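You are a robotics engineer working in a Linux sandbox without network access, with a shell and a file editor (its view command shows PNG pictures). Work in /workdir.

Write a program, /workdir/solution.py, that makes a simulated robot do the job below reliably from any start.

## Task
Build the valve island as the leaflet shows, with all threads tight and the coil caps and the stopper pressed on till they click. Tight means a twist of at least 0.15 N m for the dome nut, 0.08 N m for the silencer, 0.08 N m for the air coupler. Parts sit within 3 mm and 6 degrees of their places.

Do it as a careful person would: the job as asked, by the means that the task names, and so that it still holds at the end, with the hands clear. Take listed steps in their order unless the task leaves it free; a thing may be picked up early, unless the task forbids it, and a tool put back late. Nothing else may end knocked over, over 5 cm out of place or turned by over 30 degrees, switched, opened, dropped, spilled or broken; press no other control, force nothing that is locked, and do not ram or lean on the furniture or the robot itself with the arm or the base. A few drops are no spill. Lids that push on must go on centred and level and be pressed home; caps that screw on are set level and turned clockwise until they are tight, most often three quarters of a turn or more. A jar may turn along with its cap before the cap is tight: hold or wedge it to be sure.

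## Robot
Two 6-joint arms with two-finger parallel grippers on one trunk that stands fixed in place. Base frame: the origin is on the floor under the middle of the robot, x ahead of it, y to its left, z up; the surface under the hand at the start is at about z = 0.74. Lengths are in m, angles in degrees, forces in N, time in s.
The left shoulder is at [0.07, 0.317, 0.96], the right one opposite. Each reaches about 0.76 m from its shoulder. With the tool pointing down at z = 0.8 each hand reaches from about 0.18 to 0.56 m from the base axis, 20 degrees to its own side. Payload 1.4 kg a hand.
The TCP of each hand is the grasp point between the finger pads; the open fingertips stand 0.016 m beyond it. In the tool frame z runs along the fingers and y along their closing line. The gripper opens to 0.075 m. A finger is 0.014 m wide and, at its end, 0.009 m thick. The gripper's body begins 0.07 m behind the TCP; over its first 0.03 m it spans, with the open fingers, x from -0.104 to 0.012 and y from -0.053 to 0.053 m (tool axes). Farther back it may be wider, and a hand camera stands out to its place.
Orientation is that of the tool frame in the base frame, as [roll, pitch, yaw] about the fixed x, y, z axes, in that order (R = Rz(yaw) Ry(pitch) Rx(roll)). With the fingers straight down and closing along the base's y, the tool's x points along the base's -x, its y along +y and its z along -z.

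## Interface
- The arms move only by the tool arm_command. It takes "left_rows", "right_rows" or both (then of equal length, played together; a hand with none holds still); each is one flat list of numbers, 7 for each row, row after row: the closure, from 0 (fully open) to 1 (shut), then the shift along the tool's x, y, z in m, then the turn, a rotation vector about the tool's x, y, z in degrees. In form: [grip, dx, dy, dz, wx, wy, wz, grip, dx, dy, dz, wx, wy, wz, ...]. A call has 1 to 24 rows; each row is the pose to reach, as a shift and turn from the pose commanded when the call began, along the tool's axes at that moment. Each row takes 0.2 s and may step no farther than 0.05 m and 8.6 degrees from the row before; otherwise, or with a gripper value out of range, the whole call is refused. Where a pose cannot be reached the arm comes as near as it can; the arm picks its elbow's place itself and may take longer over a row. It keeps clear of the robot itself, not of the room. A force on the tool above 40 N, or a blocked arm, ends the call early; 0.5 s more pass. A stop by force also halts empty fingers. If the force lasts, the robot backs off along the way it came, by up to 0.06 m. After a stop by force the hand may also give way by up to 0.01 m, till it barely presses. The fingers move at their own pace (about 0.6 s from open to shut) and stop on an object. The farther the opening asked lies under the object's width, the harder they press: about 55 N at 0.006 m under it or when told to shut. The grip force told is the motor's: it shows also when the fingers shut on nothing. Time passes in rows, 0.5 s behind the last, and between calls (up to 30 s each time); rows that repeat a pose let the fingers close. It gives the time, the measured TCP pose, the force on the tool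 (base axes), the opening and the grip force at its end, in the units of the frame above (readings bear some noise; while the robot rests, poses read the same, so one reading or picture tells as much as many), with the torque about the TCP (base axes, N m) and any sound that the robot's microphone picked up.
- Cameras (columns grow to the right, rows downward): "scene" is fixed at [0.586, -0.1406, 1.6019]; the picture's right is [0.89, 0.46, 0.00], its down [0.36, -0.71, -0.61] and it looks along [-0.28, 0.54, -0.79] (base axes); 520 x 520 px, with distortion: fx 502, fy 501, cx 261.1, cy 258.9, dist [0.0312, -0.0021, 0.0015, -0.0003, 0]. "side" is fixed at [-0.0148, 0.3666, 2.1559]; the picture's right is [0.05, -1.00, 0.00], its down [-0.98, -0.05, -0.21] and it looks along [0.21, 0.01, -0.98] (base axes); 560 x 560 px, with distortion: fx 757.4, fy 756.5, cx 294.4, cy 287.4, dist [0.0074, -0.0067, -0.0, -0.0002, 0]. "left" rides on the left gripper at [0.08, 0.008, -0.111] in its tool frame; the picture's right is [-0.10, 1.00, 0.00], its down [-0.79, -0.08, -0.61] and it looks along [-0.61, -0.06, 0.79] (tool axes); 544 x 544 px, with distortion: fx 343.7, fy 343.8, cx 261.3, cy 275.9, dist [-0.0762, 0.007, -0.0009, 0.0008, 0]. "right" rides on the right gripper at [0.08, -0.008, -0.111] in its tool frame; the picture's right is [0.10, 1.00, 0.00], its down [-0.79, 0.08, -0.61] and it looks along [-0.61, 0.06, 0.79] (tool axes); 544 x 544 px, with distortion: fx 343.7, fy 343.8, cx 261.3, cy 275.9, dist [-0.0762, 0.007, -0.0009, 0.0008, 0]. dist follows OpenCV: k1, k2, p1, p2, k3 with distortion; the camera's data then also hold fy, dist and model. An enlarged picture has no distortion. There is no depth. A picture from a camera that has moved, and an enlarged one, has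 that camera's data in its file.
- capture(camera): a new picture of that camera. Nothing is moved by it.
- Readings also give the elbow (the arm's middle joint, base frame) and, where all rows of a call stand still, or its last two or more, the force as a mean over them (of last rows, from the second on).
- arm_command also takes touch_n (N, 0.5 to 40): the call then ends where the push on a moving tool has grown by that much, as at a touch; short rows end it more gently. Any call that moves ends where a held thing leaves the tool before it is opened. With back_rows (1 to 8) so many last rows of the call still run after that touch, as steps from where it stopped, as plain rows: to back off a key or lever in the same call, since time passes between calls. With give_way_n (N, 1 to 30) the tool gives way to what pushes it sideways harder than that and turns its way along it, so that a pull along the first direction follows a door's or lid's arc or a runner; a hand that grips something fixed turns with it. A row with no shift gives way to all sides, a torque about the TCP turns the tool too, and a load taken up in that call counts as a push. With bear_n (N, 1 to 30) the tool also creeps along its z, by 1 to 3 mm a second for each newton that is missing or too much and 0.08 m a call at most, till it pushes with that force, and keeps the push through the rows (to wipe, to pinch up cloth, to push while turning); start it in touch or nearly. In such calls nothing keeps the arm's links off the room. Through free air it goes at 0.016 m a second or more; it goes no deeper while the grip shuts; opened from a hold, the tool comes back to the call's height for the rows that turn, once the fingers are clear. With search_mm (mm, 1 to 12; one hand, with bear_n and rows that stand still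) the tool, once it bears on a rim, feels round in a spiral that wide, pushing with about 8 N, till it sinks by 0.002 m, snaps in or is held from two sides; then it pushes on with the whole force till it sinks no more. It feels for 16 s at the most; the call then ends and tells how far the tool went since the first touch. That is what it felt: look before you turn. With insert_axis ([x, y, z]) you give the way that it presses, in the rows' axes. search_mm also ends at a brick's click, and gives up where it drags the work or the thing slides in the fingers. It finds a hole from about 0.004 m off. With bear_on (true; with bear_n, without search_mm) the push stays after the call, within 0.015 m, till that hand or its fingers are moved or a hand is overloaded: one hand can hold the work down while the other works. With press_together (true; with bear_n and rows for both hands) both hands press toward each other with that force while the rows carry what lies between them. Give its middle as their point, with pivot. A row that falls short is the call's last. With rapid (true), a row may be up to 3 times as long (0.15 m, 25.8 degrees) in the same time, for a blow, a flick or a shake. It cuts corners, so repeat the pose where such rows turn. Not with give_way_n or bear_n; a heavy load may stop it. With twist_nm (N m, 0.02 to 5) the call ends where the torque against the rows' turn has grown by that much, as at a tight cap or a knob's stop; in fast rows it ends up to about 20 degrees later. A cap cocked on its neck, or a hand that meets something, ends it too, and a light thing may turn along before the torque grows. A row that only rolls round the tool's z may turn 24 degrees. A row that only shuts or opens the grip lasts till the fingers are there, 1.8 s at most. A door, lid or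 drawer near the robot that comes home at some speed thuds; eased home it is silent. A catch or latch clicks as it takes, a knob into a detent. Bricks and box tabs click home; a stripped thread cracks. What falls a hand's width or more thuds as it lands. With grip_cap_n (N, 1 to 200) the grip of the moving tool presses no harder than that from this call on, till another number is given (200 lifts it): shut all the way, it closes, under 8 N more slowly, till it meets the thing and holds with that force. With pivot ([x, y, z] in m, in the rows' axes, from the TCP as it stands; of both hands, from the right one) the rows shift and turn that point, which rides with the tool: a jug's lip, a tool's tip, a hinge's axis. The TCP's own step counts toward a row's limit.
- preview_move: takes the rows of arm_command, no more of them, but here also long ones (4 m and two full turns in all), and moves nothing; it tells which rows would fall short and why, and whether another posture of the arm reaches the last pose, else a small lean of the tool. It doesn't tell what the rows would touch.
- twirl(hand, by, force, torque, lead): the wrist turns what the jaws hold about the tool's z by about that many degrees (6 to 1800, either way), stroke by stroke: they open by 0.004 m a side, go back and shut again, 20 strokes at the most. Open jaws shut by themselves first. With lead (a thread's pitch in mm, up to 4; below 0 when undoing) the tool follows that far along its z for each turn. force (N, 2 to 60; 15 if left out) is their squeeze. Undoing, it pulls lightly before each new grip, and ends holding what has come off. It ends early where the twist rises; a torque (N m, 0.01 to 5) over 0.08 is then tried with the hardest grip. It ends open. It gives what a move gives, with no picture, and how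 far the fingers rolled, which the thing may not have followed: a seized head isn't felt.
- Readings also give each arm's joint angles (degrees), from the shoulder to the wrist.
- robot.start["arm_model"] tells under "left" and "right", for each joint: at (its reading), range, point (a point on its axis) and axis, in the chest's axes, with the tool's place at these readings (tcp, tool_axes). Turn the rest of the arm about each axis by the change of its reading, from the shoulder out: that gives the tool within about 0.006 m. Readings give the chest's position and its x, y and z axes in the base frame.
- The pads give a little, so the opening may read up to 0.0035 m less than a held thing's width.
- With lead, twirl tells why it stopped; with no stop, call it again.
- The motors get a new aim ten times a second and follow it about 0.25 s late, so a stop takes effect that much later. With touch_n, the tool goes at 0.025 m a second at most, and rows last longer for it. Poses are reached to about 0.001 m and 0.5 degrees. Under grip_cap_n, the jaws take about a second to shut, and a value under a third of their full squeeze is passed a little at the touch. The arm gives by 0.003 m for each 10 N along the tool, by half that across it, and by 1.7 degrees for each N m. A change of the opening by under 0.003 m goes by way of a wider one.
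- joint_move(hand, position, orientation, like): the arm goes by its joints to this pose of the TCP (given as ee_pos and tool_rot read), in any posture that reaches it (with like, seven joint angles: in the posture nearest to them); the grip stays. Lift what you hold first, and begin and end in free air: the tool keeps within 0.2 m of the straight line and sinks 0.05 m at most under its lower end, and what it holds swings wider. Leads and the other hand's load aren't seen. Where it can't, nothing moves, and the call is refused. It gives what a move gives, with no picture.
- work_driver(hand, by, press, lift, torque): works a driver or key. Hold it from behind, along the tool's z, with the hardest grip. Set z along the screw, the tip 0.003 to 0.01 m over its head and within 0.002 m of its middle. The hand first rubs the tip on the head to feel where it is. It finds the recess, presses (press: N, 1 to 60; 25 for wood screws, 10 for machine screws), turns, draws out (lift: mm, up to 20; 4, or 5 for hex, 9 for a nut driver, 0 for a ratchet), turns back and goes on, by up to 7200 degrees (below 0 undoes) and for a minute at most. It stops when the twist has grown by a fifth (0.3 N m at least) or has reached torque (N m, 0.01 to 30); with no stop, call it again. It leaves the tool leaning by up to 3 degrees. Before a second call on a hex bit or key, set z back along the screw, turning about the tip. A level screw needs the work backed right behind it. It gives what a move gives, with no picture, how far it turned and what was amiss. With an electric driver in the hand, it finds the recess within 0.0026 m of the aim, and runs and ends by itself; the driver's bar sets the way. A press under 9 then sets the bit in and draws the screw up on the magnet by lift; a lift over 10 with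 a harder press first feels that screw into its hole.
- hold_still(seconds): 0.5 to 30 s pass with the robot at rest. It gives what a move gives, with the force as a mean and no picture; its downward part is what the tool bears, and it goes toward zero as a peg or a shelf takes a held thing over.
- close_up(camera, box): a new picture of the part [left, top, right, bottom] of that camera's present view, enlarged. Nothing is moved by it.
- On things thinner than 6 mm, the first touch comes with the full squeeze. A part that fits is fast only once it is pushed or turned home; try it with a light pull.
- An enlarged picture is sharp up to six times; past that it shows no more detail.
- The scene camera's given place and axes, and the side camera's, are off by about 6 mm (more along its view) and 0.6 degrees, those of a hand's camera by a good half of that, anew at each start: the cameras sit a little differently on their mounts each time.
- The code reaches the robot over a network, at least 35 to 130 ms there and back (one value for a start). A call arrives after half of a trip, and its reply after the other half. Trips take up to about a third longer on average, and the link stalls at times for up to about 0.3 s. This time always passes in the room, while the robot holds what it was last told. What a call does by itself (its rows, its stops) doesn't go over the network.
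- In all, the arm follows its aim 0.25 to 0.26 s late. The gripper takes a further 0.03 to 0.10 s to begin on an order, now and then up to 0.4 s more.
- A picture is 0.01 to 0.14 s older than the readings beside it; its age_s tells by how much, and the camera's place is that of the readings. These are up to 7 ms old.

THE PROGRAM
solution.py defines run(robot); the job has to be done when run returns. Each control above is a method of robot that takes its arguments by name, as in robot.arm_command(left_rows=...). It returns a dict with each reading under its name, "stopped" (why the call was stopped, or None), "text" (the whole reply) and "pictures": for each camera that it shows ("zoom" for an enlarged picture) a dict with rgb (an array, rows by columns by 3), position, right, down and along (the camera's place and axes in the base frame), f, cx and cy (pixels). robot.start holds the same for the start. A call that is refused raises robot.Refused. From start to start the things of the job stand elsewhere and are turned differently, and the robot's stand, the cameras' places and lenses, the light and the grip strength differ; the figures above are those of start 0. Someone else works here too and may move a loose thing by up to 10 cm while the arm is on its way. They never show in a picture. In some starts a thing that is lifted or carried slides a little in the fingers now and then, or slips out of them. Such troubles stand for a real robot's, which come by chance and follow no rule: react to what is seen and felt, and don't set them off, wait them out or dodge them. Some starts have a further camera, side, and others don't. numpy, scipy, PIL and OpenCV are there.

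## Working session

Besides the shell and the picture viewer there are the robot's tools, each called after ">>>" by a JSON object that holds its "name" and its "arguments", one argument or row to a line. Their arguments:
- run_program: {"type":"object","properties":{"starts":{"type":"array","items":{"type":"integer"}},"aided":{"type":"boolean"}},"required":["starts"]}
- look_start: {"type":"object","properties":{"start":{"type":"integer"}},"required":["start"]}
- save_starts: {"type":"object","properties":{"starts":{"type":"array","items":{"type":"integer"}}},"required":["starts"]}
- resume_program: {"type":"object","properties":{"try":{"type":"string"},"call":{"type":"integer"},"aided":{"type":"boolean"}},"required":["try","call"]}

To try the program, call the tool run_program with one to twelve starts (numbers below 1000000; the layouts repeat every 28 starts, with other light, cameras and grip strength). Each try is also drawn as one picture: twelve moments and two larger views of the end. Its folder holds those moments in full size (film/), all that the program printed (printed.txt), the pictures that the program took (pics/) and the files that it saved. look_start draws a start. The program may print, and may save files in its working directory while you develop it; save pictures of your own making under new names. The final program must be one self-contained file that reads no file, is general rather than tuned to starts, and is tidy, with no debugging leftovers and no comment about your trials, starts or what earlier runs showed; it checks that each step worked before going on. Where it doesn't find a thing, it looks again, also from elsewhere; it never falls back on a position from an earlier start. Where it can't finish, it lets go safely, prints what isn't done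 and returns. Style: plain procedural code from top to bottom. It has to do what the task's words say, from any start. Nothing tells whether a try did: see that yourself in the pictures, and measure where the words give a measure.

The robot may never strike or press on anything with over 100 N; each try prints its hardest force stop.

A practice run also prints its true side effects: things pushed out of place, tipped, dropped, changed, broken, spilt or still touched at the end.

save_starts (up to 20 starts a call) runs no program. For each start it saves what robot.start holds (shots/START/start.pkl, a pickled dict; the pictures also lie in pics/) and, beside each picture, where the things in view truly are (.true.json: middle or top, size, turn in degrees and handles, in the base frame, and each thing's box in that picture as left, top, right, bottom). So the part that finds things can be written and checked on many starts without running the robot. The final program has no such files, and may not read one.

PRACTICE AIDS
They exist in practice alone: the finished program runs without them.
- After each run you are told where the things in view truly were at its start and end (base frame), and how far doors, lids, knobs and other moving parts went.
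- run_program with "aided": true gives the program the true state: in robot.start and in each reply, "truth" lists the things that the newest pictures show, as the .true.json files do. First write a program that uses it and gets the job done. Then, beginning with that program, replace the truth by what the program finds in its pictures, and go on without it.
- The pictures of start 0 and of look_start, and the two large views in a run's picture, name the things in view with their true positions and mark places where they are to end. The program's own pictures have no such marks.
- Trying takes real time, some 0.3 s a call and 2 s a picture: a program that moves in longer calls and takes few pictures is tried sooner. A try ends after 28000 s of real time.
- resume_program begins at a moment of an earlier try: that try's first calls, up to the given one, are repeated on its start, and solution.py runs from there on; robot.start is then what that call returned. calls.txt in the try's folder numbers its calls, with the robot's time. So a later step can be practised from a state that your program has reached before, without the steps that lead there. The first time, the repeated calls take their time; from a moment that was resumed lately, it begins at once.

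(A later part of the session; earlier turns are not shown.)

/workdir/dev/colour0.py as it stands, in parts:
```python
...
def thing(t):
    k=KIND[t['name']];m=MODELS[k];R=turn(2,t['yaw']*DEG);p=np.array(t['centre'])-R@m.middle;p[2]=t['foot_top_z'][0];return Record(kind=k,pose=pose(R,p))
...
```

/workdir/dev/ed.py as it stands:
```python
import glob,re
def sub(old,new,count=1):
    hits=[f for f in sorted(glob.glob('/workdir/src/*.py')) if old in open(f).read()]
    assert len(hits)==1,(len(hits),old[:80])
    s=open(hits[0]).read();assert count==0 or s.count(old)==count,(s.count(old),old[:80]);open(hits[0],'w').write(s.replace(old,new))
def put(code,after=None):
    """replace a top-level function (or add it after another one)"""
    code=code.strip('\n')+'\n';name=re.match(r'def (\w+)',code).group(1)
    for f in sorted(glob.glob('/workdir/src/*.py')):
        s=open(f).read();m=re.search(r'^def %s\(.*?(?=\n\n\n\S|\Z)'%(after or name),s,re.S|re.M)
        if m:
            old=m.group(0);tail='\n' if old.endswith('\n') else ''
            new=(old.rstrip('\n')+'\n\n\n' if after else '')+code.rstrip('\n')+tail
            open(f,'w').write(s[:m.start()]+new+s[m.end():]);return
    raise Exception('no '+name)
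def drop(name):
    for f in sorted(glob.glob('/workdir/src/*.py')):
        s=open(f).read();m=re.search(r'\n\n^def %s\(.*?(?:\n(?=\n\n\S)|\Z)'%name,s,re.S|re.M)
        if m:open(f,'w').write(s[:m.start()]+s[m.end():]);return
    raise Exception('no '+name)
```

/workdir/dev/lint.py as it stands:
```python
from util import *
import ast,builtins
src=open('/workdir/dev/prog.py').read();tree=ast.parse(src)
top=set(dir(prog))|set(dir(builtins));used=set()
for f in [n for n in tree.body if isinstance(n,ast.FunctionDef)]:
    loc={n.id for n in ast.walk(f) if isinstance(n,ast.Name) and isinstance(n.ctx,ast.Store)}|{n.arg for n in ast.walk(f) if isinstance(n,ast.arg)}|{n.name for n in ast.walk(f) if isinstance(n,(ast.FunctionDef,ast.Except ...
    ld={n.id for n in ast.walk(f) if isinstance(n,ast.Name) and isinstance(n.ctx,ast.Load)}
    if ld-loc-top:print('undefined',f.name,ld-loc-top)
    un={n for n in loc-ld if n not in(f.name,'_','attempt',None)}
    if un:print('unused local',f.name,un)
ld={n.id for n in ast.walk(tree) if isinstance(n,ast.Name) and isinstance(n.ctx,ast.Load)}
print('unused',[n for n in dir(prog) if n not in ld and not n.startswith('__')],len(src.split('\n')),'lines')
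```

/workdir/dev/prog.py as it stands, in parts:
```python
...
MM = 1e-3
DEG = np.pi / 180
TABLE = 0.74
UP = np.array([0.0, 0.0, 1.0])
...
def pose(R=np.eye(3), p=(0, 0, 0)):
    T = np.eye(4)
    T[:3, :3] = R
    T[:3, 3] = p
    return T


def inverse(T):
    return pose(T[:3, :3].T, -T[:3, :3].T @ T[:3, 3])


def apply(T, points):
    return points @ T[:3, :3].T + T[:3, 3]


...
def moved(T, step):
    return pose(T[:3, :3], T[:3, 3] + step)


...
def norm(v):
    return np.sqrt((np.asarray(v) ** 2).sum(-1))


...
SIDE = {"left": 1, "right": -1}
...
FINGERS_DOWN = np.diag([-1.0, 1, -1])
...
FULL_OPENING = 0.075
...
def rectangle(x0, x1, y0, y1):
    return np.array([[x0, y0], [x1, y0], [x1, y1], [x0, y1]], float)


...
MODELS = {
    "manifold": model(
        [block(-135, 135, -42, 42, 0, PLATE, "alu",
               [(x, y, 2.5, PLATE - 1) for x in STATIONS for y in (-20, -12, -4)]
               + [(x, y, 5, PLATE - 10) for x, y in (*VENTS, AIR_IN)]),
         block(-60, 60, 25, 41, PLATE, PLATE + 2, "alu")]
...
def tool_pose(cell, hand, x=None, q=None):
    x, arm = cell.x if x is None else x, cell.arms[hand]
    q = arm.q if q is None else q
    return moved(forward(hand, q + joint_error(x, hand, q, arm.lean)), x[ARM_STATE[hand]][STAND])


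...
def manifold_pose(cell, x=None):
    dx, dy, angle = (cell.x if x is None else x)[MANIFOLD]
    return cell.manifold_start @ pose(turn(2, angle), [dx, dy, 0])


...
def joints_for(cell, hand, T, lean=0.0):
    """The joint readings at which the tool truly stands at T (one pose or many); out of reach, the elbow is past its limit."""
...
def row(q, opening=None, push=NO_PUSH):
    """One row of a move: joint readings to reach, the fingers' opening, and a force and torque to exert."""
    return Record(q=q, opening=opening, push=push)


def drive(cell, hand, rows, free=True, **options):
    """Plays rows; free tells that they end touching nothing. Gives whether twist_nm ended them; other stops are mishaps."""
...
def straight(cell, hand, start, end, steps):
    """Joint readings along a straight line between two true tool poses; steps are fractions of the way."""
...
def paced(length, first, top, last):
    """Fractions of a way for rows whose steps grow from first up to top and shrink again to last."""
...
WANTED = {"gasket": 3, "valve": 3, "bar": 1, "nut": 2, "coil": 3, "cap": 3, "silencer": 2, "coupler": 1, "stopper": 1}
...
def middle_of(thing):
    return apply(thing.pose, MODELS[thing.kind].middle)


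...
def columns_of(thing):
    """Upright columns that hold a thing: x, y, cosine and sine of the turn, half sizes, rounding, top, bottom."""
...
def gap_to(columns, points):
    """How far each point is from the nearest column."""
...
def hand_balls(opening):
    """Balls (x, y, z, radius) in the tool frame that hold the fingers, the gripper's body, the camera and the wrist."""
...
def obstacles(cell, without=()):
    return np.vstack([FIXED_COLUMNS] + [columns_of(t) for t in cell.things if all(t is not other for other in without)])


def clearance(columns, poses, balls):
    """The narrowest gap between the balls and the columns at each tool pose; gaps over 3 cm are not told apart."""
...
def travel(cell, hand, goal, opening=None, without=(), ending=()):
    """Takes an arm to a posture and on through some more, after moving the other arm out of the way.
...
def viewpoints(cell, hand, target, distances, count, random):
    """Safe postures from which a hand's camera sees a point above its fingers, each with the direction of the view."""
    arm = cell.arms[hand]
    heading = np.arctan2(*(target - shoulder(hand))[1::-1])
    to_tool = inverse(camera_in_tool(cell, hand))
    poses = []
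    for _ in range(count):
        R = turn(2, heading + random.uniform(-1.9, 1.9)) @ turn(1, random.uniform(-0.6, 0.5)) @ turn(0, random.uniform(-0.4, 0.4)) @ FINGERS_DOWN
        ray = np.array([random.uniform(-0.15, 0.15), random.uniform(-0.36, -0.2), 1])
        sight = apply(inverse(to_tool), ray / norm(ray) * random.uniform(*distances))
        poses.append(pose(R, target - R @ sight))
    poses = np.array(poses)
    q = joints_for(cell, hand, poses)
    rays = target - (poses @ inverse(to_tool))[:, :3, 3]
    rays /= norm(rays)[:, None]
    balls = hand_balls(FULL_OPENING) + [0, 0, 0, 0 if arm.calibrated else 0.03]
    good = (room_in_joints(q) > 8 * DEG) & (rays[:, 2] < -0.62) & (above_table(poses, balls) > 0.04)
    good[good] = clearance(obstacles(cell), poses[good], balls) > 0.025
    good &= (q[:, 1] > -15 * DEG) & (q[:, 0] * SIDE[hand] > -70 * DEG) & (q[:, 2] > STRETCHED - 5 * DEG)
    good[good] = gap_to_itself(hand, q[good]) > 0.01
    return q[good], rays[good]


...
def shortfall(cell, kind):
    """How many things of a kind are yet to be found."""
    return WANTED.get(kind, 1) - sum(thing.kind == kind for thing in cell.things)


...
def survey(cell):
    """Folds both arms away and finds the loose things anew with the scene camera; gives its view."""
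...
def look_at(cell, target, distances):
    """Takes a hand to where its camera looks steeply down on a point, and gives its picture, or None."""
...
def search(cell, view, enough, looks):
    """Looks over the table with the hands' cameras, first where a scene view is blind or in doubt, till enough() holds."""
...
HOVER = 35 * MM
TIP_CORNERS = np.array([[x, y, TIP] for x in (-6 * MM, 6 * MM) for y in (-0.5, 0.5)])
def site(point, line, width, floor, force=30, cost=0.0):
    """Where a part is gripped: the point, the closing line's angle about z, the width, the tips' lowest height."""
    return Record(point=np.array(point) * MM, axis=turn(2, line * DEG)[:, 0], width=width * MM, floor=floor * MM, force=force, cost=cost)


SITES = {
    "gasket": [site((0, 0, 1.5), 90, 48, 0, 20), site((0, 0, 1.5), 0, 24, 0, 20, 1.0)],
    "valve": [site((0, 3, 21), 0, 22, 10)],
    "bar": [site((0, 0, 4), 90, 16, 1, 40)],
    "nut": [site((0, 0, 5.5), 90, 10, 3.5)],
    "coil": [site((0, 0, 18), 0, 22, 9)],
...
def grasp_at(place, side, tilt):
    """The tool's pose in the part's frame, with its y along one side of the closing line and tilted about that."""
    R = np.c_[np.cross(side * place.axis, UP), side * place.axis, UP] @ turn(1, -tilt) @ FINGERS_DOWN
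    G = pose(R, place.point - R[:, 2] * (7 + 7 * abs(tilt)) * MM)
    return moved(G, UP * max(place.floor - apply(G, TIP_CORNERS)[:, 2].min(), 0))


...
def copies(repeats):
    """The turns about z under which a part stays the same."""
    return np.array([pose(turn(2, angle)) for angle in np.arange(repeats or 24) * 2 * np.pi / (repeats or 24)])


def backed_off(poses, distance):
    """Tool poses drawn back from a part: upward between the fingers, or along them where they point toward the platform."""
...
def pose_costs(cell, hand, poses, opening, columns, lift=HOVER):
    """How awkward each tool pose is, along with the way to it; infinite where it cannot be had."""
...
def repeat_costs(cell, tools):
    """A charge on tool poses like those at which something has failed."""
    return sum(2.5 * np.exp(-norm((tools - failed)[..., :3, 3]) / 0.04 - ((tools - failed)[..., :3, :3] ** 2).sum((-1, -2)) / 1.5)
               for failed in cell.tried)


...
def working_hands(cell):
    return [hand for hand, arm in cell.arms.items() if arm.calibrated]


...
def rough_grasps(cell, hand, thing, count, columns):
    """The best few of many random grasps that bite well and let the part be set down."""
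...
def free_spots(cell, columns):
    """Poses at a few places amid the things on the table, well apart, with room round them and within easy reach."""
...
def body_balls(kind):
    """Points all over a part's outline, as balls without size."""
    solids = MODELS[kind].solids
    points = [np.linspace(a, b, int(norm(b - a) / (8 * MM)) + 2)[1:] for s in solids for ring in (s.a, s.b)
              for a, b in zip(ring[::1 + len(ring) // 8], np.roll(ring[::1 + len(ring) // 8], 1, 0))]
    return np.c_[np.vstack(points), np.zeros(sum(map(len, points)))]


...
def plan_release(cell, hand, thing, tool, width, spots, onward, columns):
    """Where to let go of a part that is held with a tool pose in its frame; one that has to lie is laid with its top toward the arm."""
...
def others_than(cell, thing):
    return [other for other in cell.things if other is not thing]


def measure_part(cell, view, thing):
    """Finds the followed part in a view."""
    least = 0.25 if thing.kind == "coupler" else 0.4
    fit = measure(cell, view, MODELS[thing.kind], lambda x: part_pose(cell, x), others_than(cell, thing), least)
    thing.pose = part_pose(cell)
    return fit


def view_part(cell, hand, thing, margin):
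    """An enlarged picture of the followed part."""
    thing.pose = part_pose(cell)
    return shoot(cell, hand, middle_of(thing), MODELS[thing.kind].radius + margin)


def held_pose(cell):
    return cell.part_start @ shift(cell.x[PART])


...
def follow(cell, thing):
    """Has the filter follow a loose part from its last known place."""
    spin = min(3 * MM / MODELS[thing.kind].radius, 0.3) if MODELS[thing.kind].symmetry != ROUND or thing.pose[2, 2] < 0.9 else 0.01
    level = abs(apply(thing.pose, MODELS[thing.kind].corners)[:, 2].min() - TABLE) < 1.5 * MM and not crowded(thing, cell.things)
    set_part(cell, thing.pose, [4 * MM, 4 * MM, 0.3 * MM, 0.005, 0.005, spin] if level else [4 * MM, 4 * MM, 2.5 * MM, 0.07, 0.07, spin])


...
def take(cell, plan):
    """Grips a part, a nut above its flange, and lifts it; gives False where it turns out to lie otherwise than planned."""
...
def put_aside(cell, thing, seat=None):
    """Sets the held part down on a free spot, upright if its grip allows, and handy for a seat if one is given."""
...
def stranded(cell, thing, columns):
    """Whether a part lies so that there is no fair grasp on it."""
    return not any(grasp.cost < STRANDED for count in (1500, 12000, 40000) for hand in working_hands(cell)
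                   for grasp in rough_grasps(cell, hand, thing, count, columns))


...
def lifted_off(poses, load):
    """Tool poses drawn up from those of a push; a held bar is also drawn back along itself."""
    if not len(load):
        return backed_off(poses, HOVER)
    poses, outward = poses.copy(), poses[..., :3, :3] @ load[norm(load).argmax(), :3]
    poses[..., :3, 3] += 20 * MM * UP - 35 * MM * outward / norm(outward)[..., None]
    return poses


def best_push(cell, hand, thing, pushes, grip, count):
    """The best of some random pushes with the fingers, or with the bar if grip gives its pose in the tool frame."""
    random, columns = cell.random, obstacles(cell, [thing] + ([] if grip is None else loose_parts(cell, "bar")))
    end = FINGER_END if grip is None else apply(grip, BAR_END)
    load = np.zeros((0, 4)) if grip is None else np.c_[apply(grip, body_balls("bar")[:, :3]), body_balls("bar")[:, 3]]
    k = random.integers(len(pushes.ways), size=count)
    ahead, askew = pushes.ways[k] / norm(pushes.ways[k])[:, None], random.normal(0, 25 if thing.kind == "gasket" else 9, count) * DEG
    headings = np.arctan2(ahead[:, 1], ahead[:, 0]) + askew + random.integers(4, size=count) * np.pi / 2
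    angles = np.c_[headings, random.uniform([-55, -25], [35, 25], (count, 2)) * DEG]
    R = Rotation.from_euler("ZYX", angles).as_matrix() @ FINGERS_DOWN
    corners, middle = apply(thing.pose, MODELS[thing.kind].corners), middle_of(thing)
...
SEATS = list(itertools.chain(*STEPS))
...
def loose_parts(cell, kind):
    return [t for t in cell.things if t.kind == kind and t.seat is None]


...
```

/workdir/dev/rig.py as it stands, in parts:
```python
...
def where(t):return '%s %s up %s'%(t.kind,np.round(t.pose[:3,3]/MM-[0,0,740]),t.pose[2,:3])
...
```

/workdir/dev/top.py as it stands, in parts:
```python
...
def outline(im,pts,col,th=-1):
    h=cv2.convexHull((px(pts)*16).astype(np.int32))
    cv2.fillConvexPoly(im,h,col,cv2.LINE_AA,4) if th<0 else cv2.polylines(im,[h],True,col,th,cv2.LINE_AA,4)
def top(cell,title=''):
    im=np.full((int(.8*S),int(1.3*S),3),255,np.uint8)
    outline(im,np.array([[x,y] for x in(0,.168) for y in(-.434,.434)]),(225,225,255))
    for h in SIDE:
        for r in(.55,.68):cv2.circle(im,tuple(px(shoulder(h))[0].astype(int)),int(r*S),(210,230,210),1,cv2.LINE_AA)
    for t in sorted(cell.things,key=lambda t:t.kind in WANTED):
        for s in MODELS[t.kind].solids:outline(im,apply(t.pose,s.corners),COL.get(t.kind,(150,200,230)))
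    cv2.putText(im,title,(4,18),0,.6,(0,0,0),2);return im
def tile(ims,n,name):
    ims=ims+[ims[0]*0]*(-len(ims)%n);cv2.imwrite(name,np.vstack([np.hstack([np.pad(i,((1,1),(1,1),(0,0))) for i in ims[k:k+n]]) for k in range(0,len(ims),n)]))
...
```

```bash
cd /workdir; cat > src/k_pushing.py <<'E'


# ---------------------------------------------------------------- pushing a part to where it can be gripped
#
# The pusher is the end of the shut fingers or, for a longer reach, the end of the bar, held aslope.

STRANDED = 11
FINGER_END = TIP_CORNERS * [1, 0.01, 1]
BAR_END = np.c_[rectangle(69, 89, -8, 8), np.zeros(4)] * MM
BAR_GRASPS = [Record(site=place, tool=grasp_at(place, side, tilt * DEG), opening=place.width, cost=4 + place.cost + abs(tilt) / 40)
              for place in (site((-x, 0, 4), 90, 16, 1, 55, x / 40) for x in (15, 48)) for side in (1, -1) for tilt in (-20, 0, 20, 30, 37, 44)]


def stranded(cell, thing, columns):
    """Whether a part lies so that there is no fair grasp on it."""
    return not any(grasp.cost < STRANDED for count in (1500, 12000, 40000) for hand in working_hands(cell)
                   for grasp in rough_grasps(cell, hand, thing, count, columns))


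def push_ways(cell, thing, columns):
    """The shifts that take a part, without meeting anything, toward places where it could be gripped among the columns."""
    lengths, place = np.arange(0, 0.26, 0.015)[:, None], SITES[thing.kind][0]
    ways = copies(48)[:, :3, 0] * lengths[..., None]
    ends = middle_of(thing) * [1, 1, 0] + TABLE * UP + ways
    gaps = gap_to(obstacles(cell, [thing]), apply(thing.pose, body_balls(thing.kind)[:, :3]) + ways[:, :, None]).min(-1)
    x, y, _ = np.moveaxis(apply(inverse(cell.bench), ends), -1, 0)
    free = np.logical_and.accumulate((gaps > min(gaps[0, 0] - MM, 6 * MM)) & (abs(x) < 0.52) & (y > -0.14))
    grasps = copies(12)[:, None] @ np.array([grasp_at(place, 1, tilt * DEG) for tilt in (-28, -10, 15, 32, 46)])
    tools = np.array([pose(p=end) @ grasps for end in ends[free]]).reshape(-1, 4, 4)
    costs = np.full(free.shape, 20.0)
    for hand in working_hands(cell):
        costs[free] = np.minimum(costs[free], 2 * pose_costs(cell, hand, tools, place.width + 12 * MM, columns).reshape(-1, 60).min(1))
    costs[1:] = (costs[1:] + costs[:-1]) / 2
    left = np.minimum.accumulate((costs + lengths / 0.025)[::-1])[::-1] - lengths / 0.025
    good = free & (lengths > 0.025) & (lengths < 0.125) & (left < 15)
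    return Record(ways=ways[good], costs=(left + lengths / 0.06)[good])


def lifted_off(poses, load):
    """Tool poses drawn up from those of a push; a held bar is also drawn back along itself."""
    if not len(load):
        return backed_off(poses, HOVER)
    poses, outward = poses.copy(), poses[..., :3, :3] @ load[norm(load).argmax(), :3]
    poses[..., :3, 3] += 20 * MM * UP - 35 * MM * outward / norm(outward)[..., None]
    return poses


def best_push(cell, hand, thing, pushes, grip, count):
    """The best of some random pushes with the fingers, or with the bar if grip gives its pose in the tool frame."""
    random, columns = cell.random, obstacles(cell, [thing] + ([] if grip is None else loose_parts(cell, "bar")))
    end, opening = (FINGER_END, 0) if grip is None else (apply(grip, BAR_END), 16 * MM)
    load = np.zeros((0, 4)) if grip is None else np.c_[apply(grip, body_balls("bar")[:, :3]), body_balls("bar")[:, 3]]
    k = random.integers(len(pushes.ways), size=count)
    ahead, askew = pushes.ways[k] / norm(pushes.ways[k])[:, None], random.normal(0, 10, count) * DEG
    headings = np.arctan2(ahead[:, 1], ahead[:, 0]) + askew + random.integers(4, size=count) * np.pi / 2
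    angles = np.c_[headings, random.uniform([-55, -20], [35, 20], (count, 2)) * DEG]
    R = Rotation.from_euler("ZYX", angles).as_matrix() @ FINGERS_DOWN
    corners, middle = apply(thing.pose, MODELS[thing.kind].corners), middle_of(thing)
    run_up = random.uniform(8 * MM, 22 * MM, count)
    starts = np.tile(np.eye(4), (count, 1, 1))
    starts[:, :3, :3] = R
    starts[:, :3, 3] = middle + ahead * (((corners - middle) @ ahead.T).min(0) - 9 * MM - run_up)[:, None] - R @ end.mean(0)
    starts[:, 2, 3] = corners[:, 2].min() - 2 * MM - (R[:, 2] @ end.T).min(1)
    stops = starts.copy()
    stops[:, :3, 3] += pushes.ways[k] + ahead * run_up[:, None]
    costs = pushes.costs[k] + 6 * abs(np.sin(2 * askew)) + 2 * abs(angles[:, 2])
    if grip is not None:
        along = R @ grip[:3, 0]
        costs += np.where((along[:, 2] < -0.07) & (along[:, 2] > -0.6) & ((along * ahead).sum(1) > -0.3), -4 * along[:, 2], np.inf)
    with_part = np.vstack([columns, columns_of(thing)])
    for poses, near in ((starts, with_part), (stops, columns)):
        good = np.isfinite(costs)
        costs[good] += pose_costs(cell, hand, poses[good], opening, near)
    stages = [(starts, with_part), (lifted_off(starts, load), with_part), (lifted_off(stops, load), columns)]
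    for poses, near in stages + [(starts + (stops - starts) * share, columns) for share in (0.25, 0.5, 0.75, 1)]:
        good = np.isfinite(costs)
        gaps = clearance(near, poses[good], np.vstack([load, hand_balls(opening)]))
        costs[good] += np.where(gaps > 2 * MM, 2.5 * np.exp(-abs(gaps) / (5 * MM)), np.inf)
    best = costs.argmin()
    return Record(cost=costs[best], hand=hand, start=starts[best], stop=stops[best], load=load, way=pushes.ways[k[best]], pick=None)


def plan_push(cell, thing, pushes):
    """The best push for a part; pick is the plan by which the bar has to be taken for it, if any."""
    plans = [best_push(cell, hand, thing, pushes, None, 4000) for hand in working_hands(cell)]
    for bar, hand, grasp in itertools.product(loose_parts(cell, "bar") * (thing.kind != "bar"), working_hands(cell), BAR_GRASPS):
        starts = bar.pose @ copies(2)
        costs = pose_costs(cell, hand, starts @ grasp.tool, 26 * MM, obstacles(cell, [bar])) + repeat_costs(cell, starts @ grasp.tool)
        if costs.min() < 8:
            plans.append(best_push(cell, hand, thing, pushes, inverse(grasp.tool), 6000))
            plans[-1].cost += costs.min() + grasp.cost
            plans[-1].pick = Record(hand=hand, thing=bar, grasp=grasp, start=starts[costs.argmin()])
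    return min(plans, key=lambda plan: plan.cost)


def sweep(cell, push, held):
    """Brings the pusher down behind a part, moves it slowly along the table, and lifts it off."""
    hand, postures = push.hand, []
    travel(cell, hand, joints_for(cell, hand, lifted_off(push.start, push.load)), None if held else MM, held)
    stops = [tool_pose(cell, hand), push.start, push.stop, lifted_off(push.stop, push.load)]
    for start, end in zip(stops, stops[1:]):
        postures += straight(cell, hand, start, end, paced(norm((end - start)[:3, 3]), 4 * MM, 8 * MM, 3 * MM))
    drive(cell, hand, [row(q) for q in postures + postures[-1:]])


def push_part(cell, thing, columns):
    """Gives a part one push toward a place where it can be gripped among the columns, and finds it again."""
    view = look_at(cell, middle_of(thing), (0.2, 0.3))
    if view is not None:
        follow(cell, thing)
        measure_part(cell, view_part(cell, view.hand, thing, 0.02), thing)
    pushes = push_ways(cell, thing, columns)
    push = plan_push(cell, thing, pushes) if len(pushes.ways) else Record(cost=np.inf)
    if push.cost == np.inf:
        raise RuntimeError(f"the {thing.kind} can be neither gripped nor pushed")
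    held = [] if push.pick is None else [push.pick.thing]
    if held:
        if not take(cell, push.pick):
            return
        push = best_push(cell, push.hand, thing, pushes, held_pose(cell), 40000)
    if push.cost < np.inf:
        sweep(cell, push, held)
        thing.pose = moved(thing.pose, push.way)
    if held:
        put_aside(cell, held[0])
    cell.things, cell.handled = others_than(cell, thing), thing
    search(cell, survey(cell), lambda: shortfall(cell, thing.kind) <= 0, 6)
E
cat > dev/e.py <<'E'
from ed import *
sub('''    balls = hand_balls(FULL_OPENING) + [0, 0, 0, 0 if arm.calibrated else 0.03]
''','''    balls = np.vstack([hand_balls(FULL_OPENING), np.c_[arm.load, np.zeros(len(arm.load))]]) + [0, 0, 0, 0 if arm.calibrated else 0.03]
''')
put('''def surroundings(cell, thing):
    """The obstacles as they will stand when a part's turn comes."""
    earlier = list(itertools.takewhile(lambda seat: seat.kind != thing.kind, SEATS))
    gone = [t for t in cell.things if any(t.kind == seat.kind for seat in earlier)]
    built = [columns_of(Record(kind=seat.kind, pose=manifold_pose(cell) @ seat.pose)) for seat in earlier]
    return np.vstack([obstacles(cell, [thing] + gone)] + built)
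''','loose_parts')
E
cd dev; python e.py; python lint.py; cd ..
cat > dev/t.py <<'E'
from top import *
def job(k):
    cell=load(k);t0=time.time();im=top(cell,str(k));s='%d'%k;n=0
    for t in [t for t in cell.things if t.kind in WANTED]:
      for i in range(4):
        cols=surroundings(cell,t)
        if not stranded(cell,t,cols):break
        n+=1
        s+='\n  %s %s now-stranded %d'%(t.kind,np.round(t.pose[:2,3],3),stranded(cell,t,obstacles(cell,[t])))
        W=push_ways(cell,t,cols)
        P=plan_push(cell,t,W) if len(W.ways) else None
        if P is None or P.cost==np.inf:s+=' none (%d ways)'%len(W.ways);break
        q=joints_for(cell,P.hand,P.start)
        s+=' %s cost %.1f way %s tilt %.0f q %s %s'%(P.hand,P.cost,np.round(P.way[:2]/MM),np.arccos(-P.start[2,2])/DEG,np.round(q/DEG).astype(int),'fingers' if P.pick is None else 'bar x%.0f slope %.0f'%(P.pick.grasp.site.point[0]/MM,-np.arcsin((P.start@inverse(P.pick.grasp.tool))[2,0])/DEG))
        for T,c in((P.start,(0,0,255)),(P.stop,(0,180,0))):
            outline(im,apply(T,P.load[:,:3] if len(P.load) else FINGER_END),c,1);outline(im,apply(T,hand_balls(0.016)[:,:3]),c,1)
        t.pose=moved(t.pose,P.way)
        if P.pick is not None:
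            b=P.pick.thing;c2=obstacles(cell,[b]);sp=free_spots(cell,c2);r=plan_release(cell,P.hand,b,P.pick.grasp.tool,.016,sp,np.zeros(12*len(sp)),c2)
            s+=' release %.1f'%r.cost
            if r.cost<np.inf:b.pose=r.rest
    print(s+' %.0fs'%(time.time()-t0),flush=True)
    return im if n else None
from multiprocessing import Pool
R=Pool(2).map(job,[int(a) for a in sys.argv[1:]] or range(28),1)
tile([r for r in R if r is not None],4,'/workdir/dev/top.png')
E
time OMP_NUM_THREADS=1 python dev/t.py
```

```text
unused ['push_part', 'run', 'stranded', 'surroundings'] 2978 lines
1 4s
2
  gasket [0.16 0.34] now-stranded 1 left cost 27.8 way [ 0. 30.] tilt 19 q [-18  -3 150  27  18  20] bar x-15 slope 31 release 0.9
  gasket [0.16 0.37] now-stranded 1 left cost 17.7 way [-8. 59.] tilt 27 q [ 28  -5 145  30 -25 -23] bar x-48 slope 37 release 0.9 26s
0
  nut [0.17 0.33] now-stranded 1 left cost 25.1 way [ 0. 30.] tilt 10 q [-19  -1 150  24   8  -1] bar x-15 slope 26 release 1.2
  nut [0.17 0.36] now-stranded 1 left cost 15.7 way [-8. 29.] tilt 18 q [-34  26 130  41  -4 -39] bar x-48 slope 8 release 0.6
  nut [0.16 0.39] now-stranded 1 left cost 13.3 way [-23.  87.] tilt 11 q [ 26   0 141  28  -5  -9] bar x-48 slope 31 release 0.6 38s
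4 4s
3
  bar [ 0.67 -0.17] now-stranded 1 right cost 5.1 way [  8. -29.] tilt 40 q [24 68 57 15 -8 -6] fingers
  bar [ 0.68 -0.2 ] now-stranded 1 right cost 3.9 way [ 4. 30.] tilt 40 q [ 1 62 70  9 -8 -4] fingers
  bar [ 0.68 -0.17] now-stranded 1 right cost 4.0 way [ 0. 45.] tilt 40 q [ 2 66 60 14 -1 -3] fingers
  bar [ 0.68 -0.12] now-stranded 1 right cost 3.4 way [ 0. 30.] tilt 43 q [ 7 65 65  8 -8 -7] fingers 15s
5 3s
7 5s
8 5s
9 3s
10 3s
6
  stopper [0.73 0.06] now-stranded 1 none (40 ways)
  coil [ 0.16 -0.12] now-stranded 1 none (102 ways) 19s
11 4s
13 4s
12 6s
15 5s
14
  nut [ 0.73 -0.  ] now-stranded 1 none (39 ways) 6s
17 3s
16 5s
18 5s
19
  bar [ 0.73 -0.12] now-stranded 1 none (1 ways) 6s
20 6s
21 6s
22 4s
23 4s
25 3s
24 5s
26
  stopper [0.73 0.  ] now-stranded 1 none (54 ways) 5s
27 5s
real	1m45.133s
user	3m22.070s
sys	0m3.852s
```

```bash
cd /workdir; cat > dev/t2.py <<'E'
from top import *
import prog,inspect
src=inspect.getsource(prog.best_push)
src=src.replace("        good = np.isfinite(costs)\n","        good = np.isfinite(costs);N.append(int(good.sum()))\n").replace("    best = costs","    N.append(int(np.isfinite(costs).sum()))\n    best = costs")
N=[];prog.N=N;exec(src,prog.__dict__)
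def job(a):
    k,kind,p=a;cell=load(k)
    t=min(loose_parts(cell,kind),key=lambda t:norm(t.pose[:2,3]-p));s='%d %s %s\n'%(k,kind,np.round(t.pose[:3,3],3))
    cols=surroundings(cell,t);W=push_ways(cell,t,cols)
    s+='ways %s\n'%([(tuple(np.round(W.ways[i][:2]/MM).astype(int)),round(W.costs[i],1)) for i in np.argsort(W.costs)[:60:2]])
    bar=loose_parts(cell,'bar')[0]
    for hand in SIDE:
      for gr in BAR_GRASPS[12:18]:
        del N[:];c=prog.best_push(cell,hand,t,W,inverse(gr.tool),20000).cost
        if N[1]:s+='%s pick %.1f push %.1f %s\n'%(hand,pose_costs(cell,hand,bar.pose@copies(2)@gr.tool,26*MM,obstacles(cell,[bar])).min(),c,N)
      for gr in BAR_GRASPS[18:]:
        del N[:];c=prog.best_push(cell,hand,t,W,inverse(gr.tool),20000).cost
        if N[1]:s+='%s - pick %.1f push %.1f %s\n'%(hand,pose_costs(cell,hand,bar.pose@copies(2)@gr.tool,26*MM,obstacles(cell,[bar])).min(),c,N)
    return s
from multiprocessing import Pool
for r in Pool(2).map(job,[(14,'nut',(.73,0)),(26,'stopper',(.73,0)),(6,'stopper',(.73,0)),(6,'coil',(.16,-.12))]):print(r.replace('np.float64','').replace('np.int64',''))
E
time OMP_NUM_THREADS=1 python dev/t2.py; sed -n 92,125p src/b_shapes.py
```

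```text
14 nut [ 0.73 -0.    0.74]
ways [(((-85), (85)), (3.6)), (((-64), (64)), (4.3)), (((-53), (53)), (4.7)), (((-42), (42)), (5.0)), (((-32), (32)), (5.4)), (((-21), (21)), (5.7)), (((-27), (36)), (6.1)), (((-18), (24)), (6.5)), (((-12), (-89)), (6.9)), (((-8), (-59)), (7.6)), (((-31), (-116)), (8.1)), (((-27), (-101)), (8.4)), (((-19), (-72)), (9.1)), (((-12), (-43)), (9.8)), (((0), (-120)), (11.2)), (((0), (-90)), (11.9)), (((0), (-60)), (12.6)), (((0), (-30)), (13.3)), (((-29), (-69)), (14.5)), (((-17), (-42)), (15.2))]
left pick 0.2 push inf [5249, 16, 0, 0, 0, 0, 0, 0, 0, 0]
left pick 0.1 push inf [5297, 110, 41, 35, 35, 35, 16, 0, 0, 0]
left pick 0.2 push inf [5170, 235, 88, 80, 80, 80, 28, 5, 1, 0]
right pick inf push inf [5298, 16, 13, 0, 0, 0, 0, 0, 0, 0]
right pick inf push inf [5334, 102, 88, 2, 2, 2, 0, 0, 0, 0]

26 stopper [0.73 0.   0.74]
ways [(((-85), (-85)), (2.5)), (((-74), (-74)), (2.5)), (((-64), (-64)), (2.8)), (((-60), (-104)), (3.0)), (((-53), (-91)), (3.3)), (((-83), (-64)), (3.4)), (((-42), (-42)), (3.5)), (((-37), (-48)), (3.7)), (((-60), (-46)), (3.9)), (((-38), (-65)), (4.0)), (((-48), (-37)), (4.2)), (((-30), (-52)), (4.4)), (((-36), (-27)), (4.6)), (((-24), (-18)), (4.9)), (((-60), (104)), (5.2)), (((-45), (78)), (5.9)), (((-40), (-97)), (6.3)), (((-34), (-83)), (6.7)), (((-29), (-69)), (7.0)), (((-23), (-55)), (7.4)), (((-17), (-42)), (7.7)), (((-11), (-28)), (8.1)), (((-39), (-22)), (8.5)), (((-46), (-111)), (9.0)), (((-40), (97)), (10.3)), (((-29), (69)), (11.0)), (((-17), (42)), (11.7))]
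left pick inf push inf [5297, 39, 31, 4, 4, 3, 0, 0, 0, 0]
left pick inf push inf [5170, 148, 116, 31, 31, 29, 4, 0, 0, 0]
right pick inf push inf [5298, 28, 12, 9, 9, 2, 1, 0, 0, 0]
right pick inf push 23.0 [5334, 87, 64, 51, 51, 32, 24, 13, 4, 1]

6 stopper [0.73 0.06 0.75]
ways [(((-64), (83)), (2.3)), (((-60), (104)), (2.6)), (((-52), (91)), (2.7)), (((-119), (-16)), (3.0)), (((-45), (78)), (3.1)), (((-104), (-14)), (3.3)), (((-37), (65)), (3.4)), (((-89), (-12)), (3.7)), (((-30), (52)), (3.8)), (((-74), (-10)), (4.0)), (((-22), (39)), (4.1)), (((-59), (-8)), (4.4)), (((-45), (0)), (4.5)), (((-30), (0)), (4.9)), (((-42), (42)), (10.2)), (((-21), (21)), (10.9)), (((-43), (12)), (13.9)), (((-29), (8)), (14.3)), (((-39), (22)), (14.3)), (((-26), (15)), (14.7))]
right pick 0.5 push inf [5334, 58, 44, 0, 0, 0, 0, 0, 0, 0]

6 coil [ 0.16 -0.12  0.74]
ways [(((45), (0)), (1.2)), (((58), (-16)), (1.2)), (((60), (0)), (1.2)), (((43), (-12)), (1.2)), (((52), (-30)), (1.3)), (((45), (6)), (1.3)), (((59), (8)), (1.4)), (((72), (-19)), (1.4)), (((74), (10)), (1.4)), (((65), (-38)), (1.4)), (((53), (-53)), (1.5)), (((87), (-23)), (1.6)), (((89), (-12)), (1.6)), (((83), (-34)), (1.6)), (((29), (-8)), (1.6)), (((28), (-11)), (1.6)), (((71), (-55)), (1.6)), (((26), (-15)), (1.7)), (((64), (-64)), (1.7)), (((42), (-42)), (1.7)), (((97), (-40)), (1.8)), (((91), (-53)), (1.8)), (((87), (23)), (1.9)), (((37), (-48)), (1.9)), (((105), (0)), (1.9)), (((74), (-74)), (1.9)), (((24), (-18)), (1.9)), (((32), (-32)), (2.0)), (((53), (-91)), (2.0)), (((116), (-31)), (2.1))]
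left pick inf push inf [5332, 37, 12, 0, 0, 0, 0, 0, 0, 0]
left pick inf push inf [5249, 85, 42, 0, 0, 0, 0, 0, 0, 0]
left pick inf push 21.8 [5297, 205, 93, 2, 2, 2, 1, 1, 1, 1]
left pick inf push 14.9 [5170, 268, 143, 25, 12, 12, 7, 6, 6, 6]
left - pick inf push 14.2 [5300, 545, 352, 159, 23, 21, 4, 4, 4, 4]
left - pick inf push 18.3 [5391, 285, 204, 8, 7, 7, 7, 7, 7, 7]
right pick 0.1 push inf [5282, 1, 0, 0, 0, 0, 0, 0, 0, 0]
right pick 0.2 push inf [5298, 1, 0, 0, 0, 0, 0, 0, 0, 0]
right pick 0.5 push inf [5334, 2, 2, 2, 0, 0, 0, 0, 0, 0]
right - pick inf push 9.3 [5338, 687, 672, 314, 82, 81, 71, 70, 70, 70]
right - pick inf push 25.8 [5403, 325, 325, 8, 8, 8, 7, 7, 7, 7]

    "valve": model(
        [block(-11, 11, -24, 24, 0, 30, "white"), block(-11, 11, 24, 50, 0, 11.8, "blue"),
         cone(4.4, 4.4, 11.8, 46.8, "brass", (0, 37)), cone(4.4, 3.4, 46.8, 48, "brass", (0, 37))],
        sign=["blue", "brass"], lying=[(1, 0, 0), (-1, 0, 0), (0, 1, 0)]),
    "bar": model(
        [block(-89, 89, -8, 8, 0, 8, "black", [(x, 0, 3.35, 0) for x in (-80, 80)])],
        sign=["black"], symmetry=2, lying=[(0, 1, 0)]),
    "nut": model(
        [cone(7.1, 7.1, 0, 0.9, "brass"), hexagon(10, 0.9, 9, "brass"),
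         cone(4.8, 3.9, 9, 11.7, "brass"), cone(3.9, 1.6, 11.7, 13, "brass")],
        sign=["brass"], symmetry=6, lying=[(0, 1, 0.25)]),
    "coil": model(
        [block(-11, 11, -12, 12, 0, 26, "black", [(0, 0, 4.9, 0)]), block(-9.4, 9.4, 12, 24, 4.5, 22.3, "amber")],
        sign=["amber"], lying=[(1, 0, 0), (0, 1, 0)]),
    "cap": model(
        [cone(9, 9, 0, 12, "orange"), cone(9, 8, 12, 13, "orange")],
        sign=["orange"], symmetry=ROUND, lying=[(0, 1, 0)]),
    "silencer": model(
        [cone(4.4, 4.4, 0, 6, "brass"), hexagon(17, 6, 15, "brass"),
         cone(8, 6.8, 15, 36, "copper"), cone(6.8, 5, 36, 38, "copper")],
        sign=["copper"], symmetry=6, lying=[(0, 1, 0.06)]),
    "coupler": model(
        [cone(4.5, 4.5, 0, 6, "brass"), hexagon(17, 6, 15, "brass"),
         cone(8.5, 8.5, 15, 18, "steel"), cone(10.85, 10.85, 18, 41.8, "steel", bore=(4.9, 30))],
        sign=["brass"], symmetry=6, lying=[(0, 1, 0)]),
    "stopper": model(
        [cone(3.9, 3.9, 0, 11, "red"), cone(7.5, 7.5, 11, 26, "red")],
        sign=["red"], symmetry=ROUND, lying=[(0, 1, 0), (0, 0, -1)]),
    "long rest": model(
        [block(-64, 64, -20, 20, 0, 6, "wood")] + [block(x, x + 8, -20, 20, 6, 14, "wood") for x in (-64, 56)],
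        sign=["wood"], symmetry=2),
    "wide rest": model(
        [block(-60, 60, -25, 25, 0, 6, "wood")] + [block(x, x + 8, -25, 25, 6, 12, "wood") for x in (-60, -4, 52)],
        sign=["wood"], symmetry=2),
real	0m13.152s
user	0m15.458s
sys	0m0.444s
```

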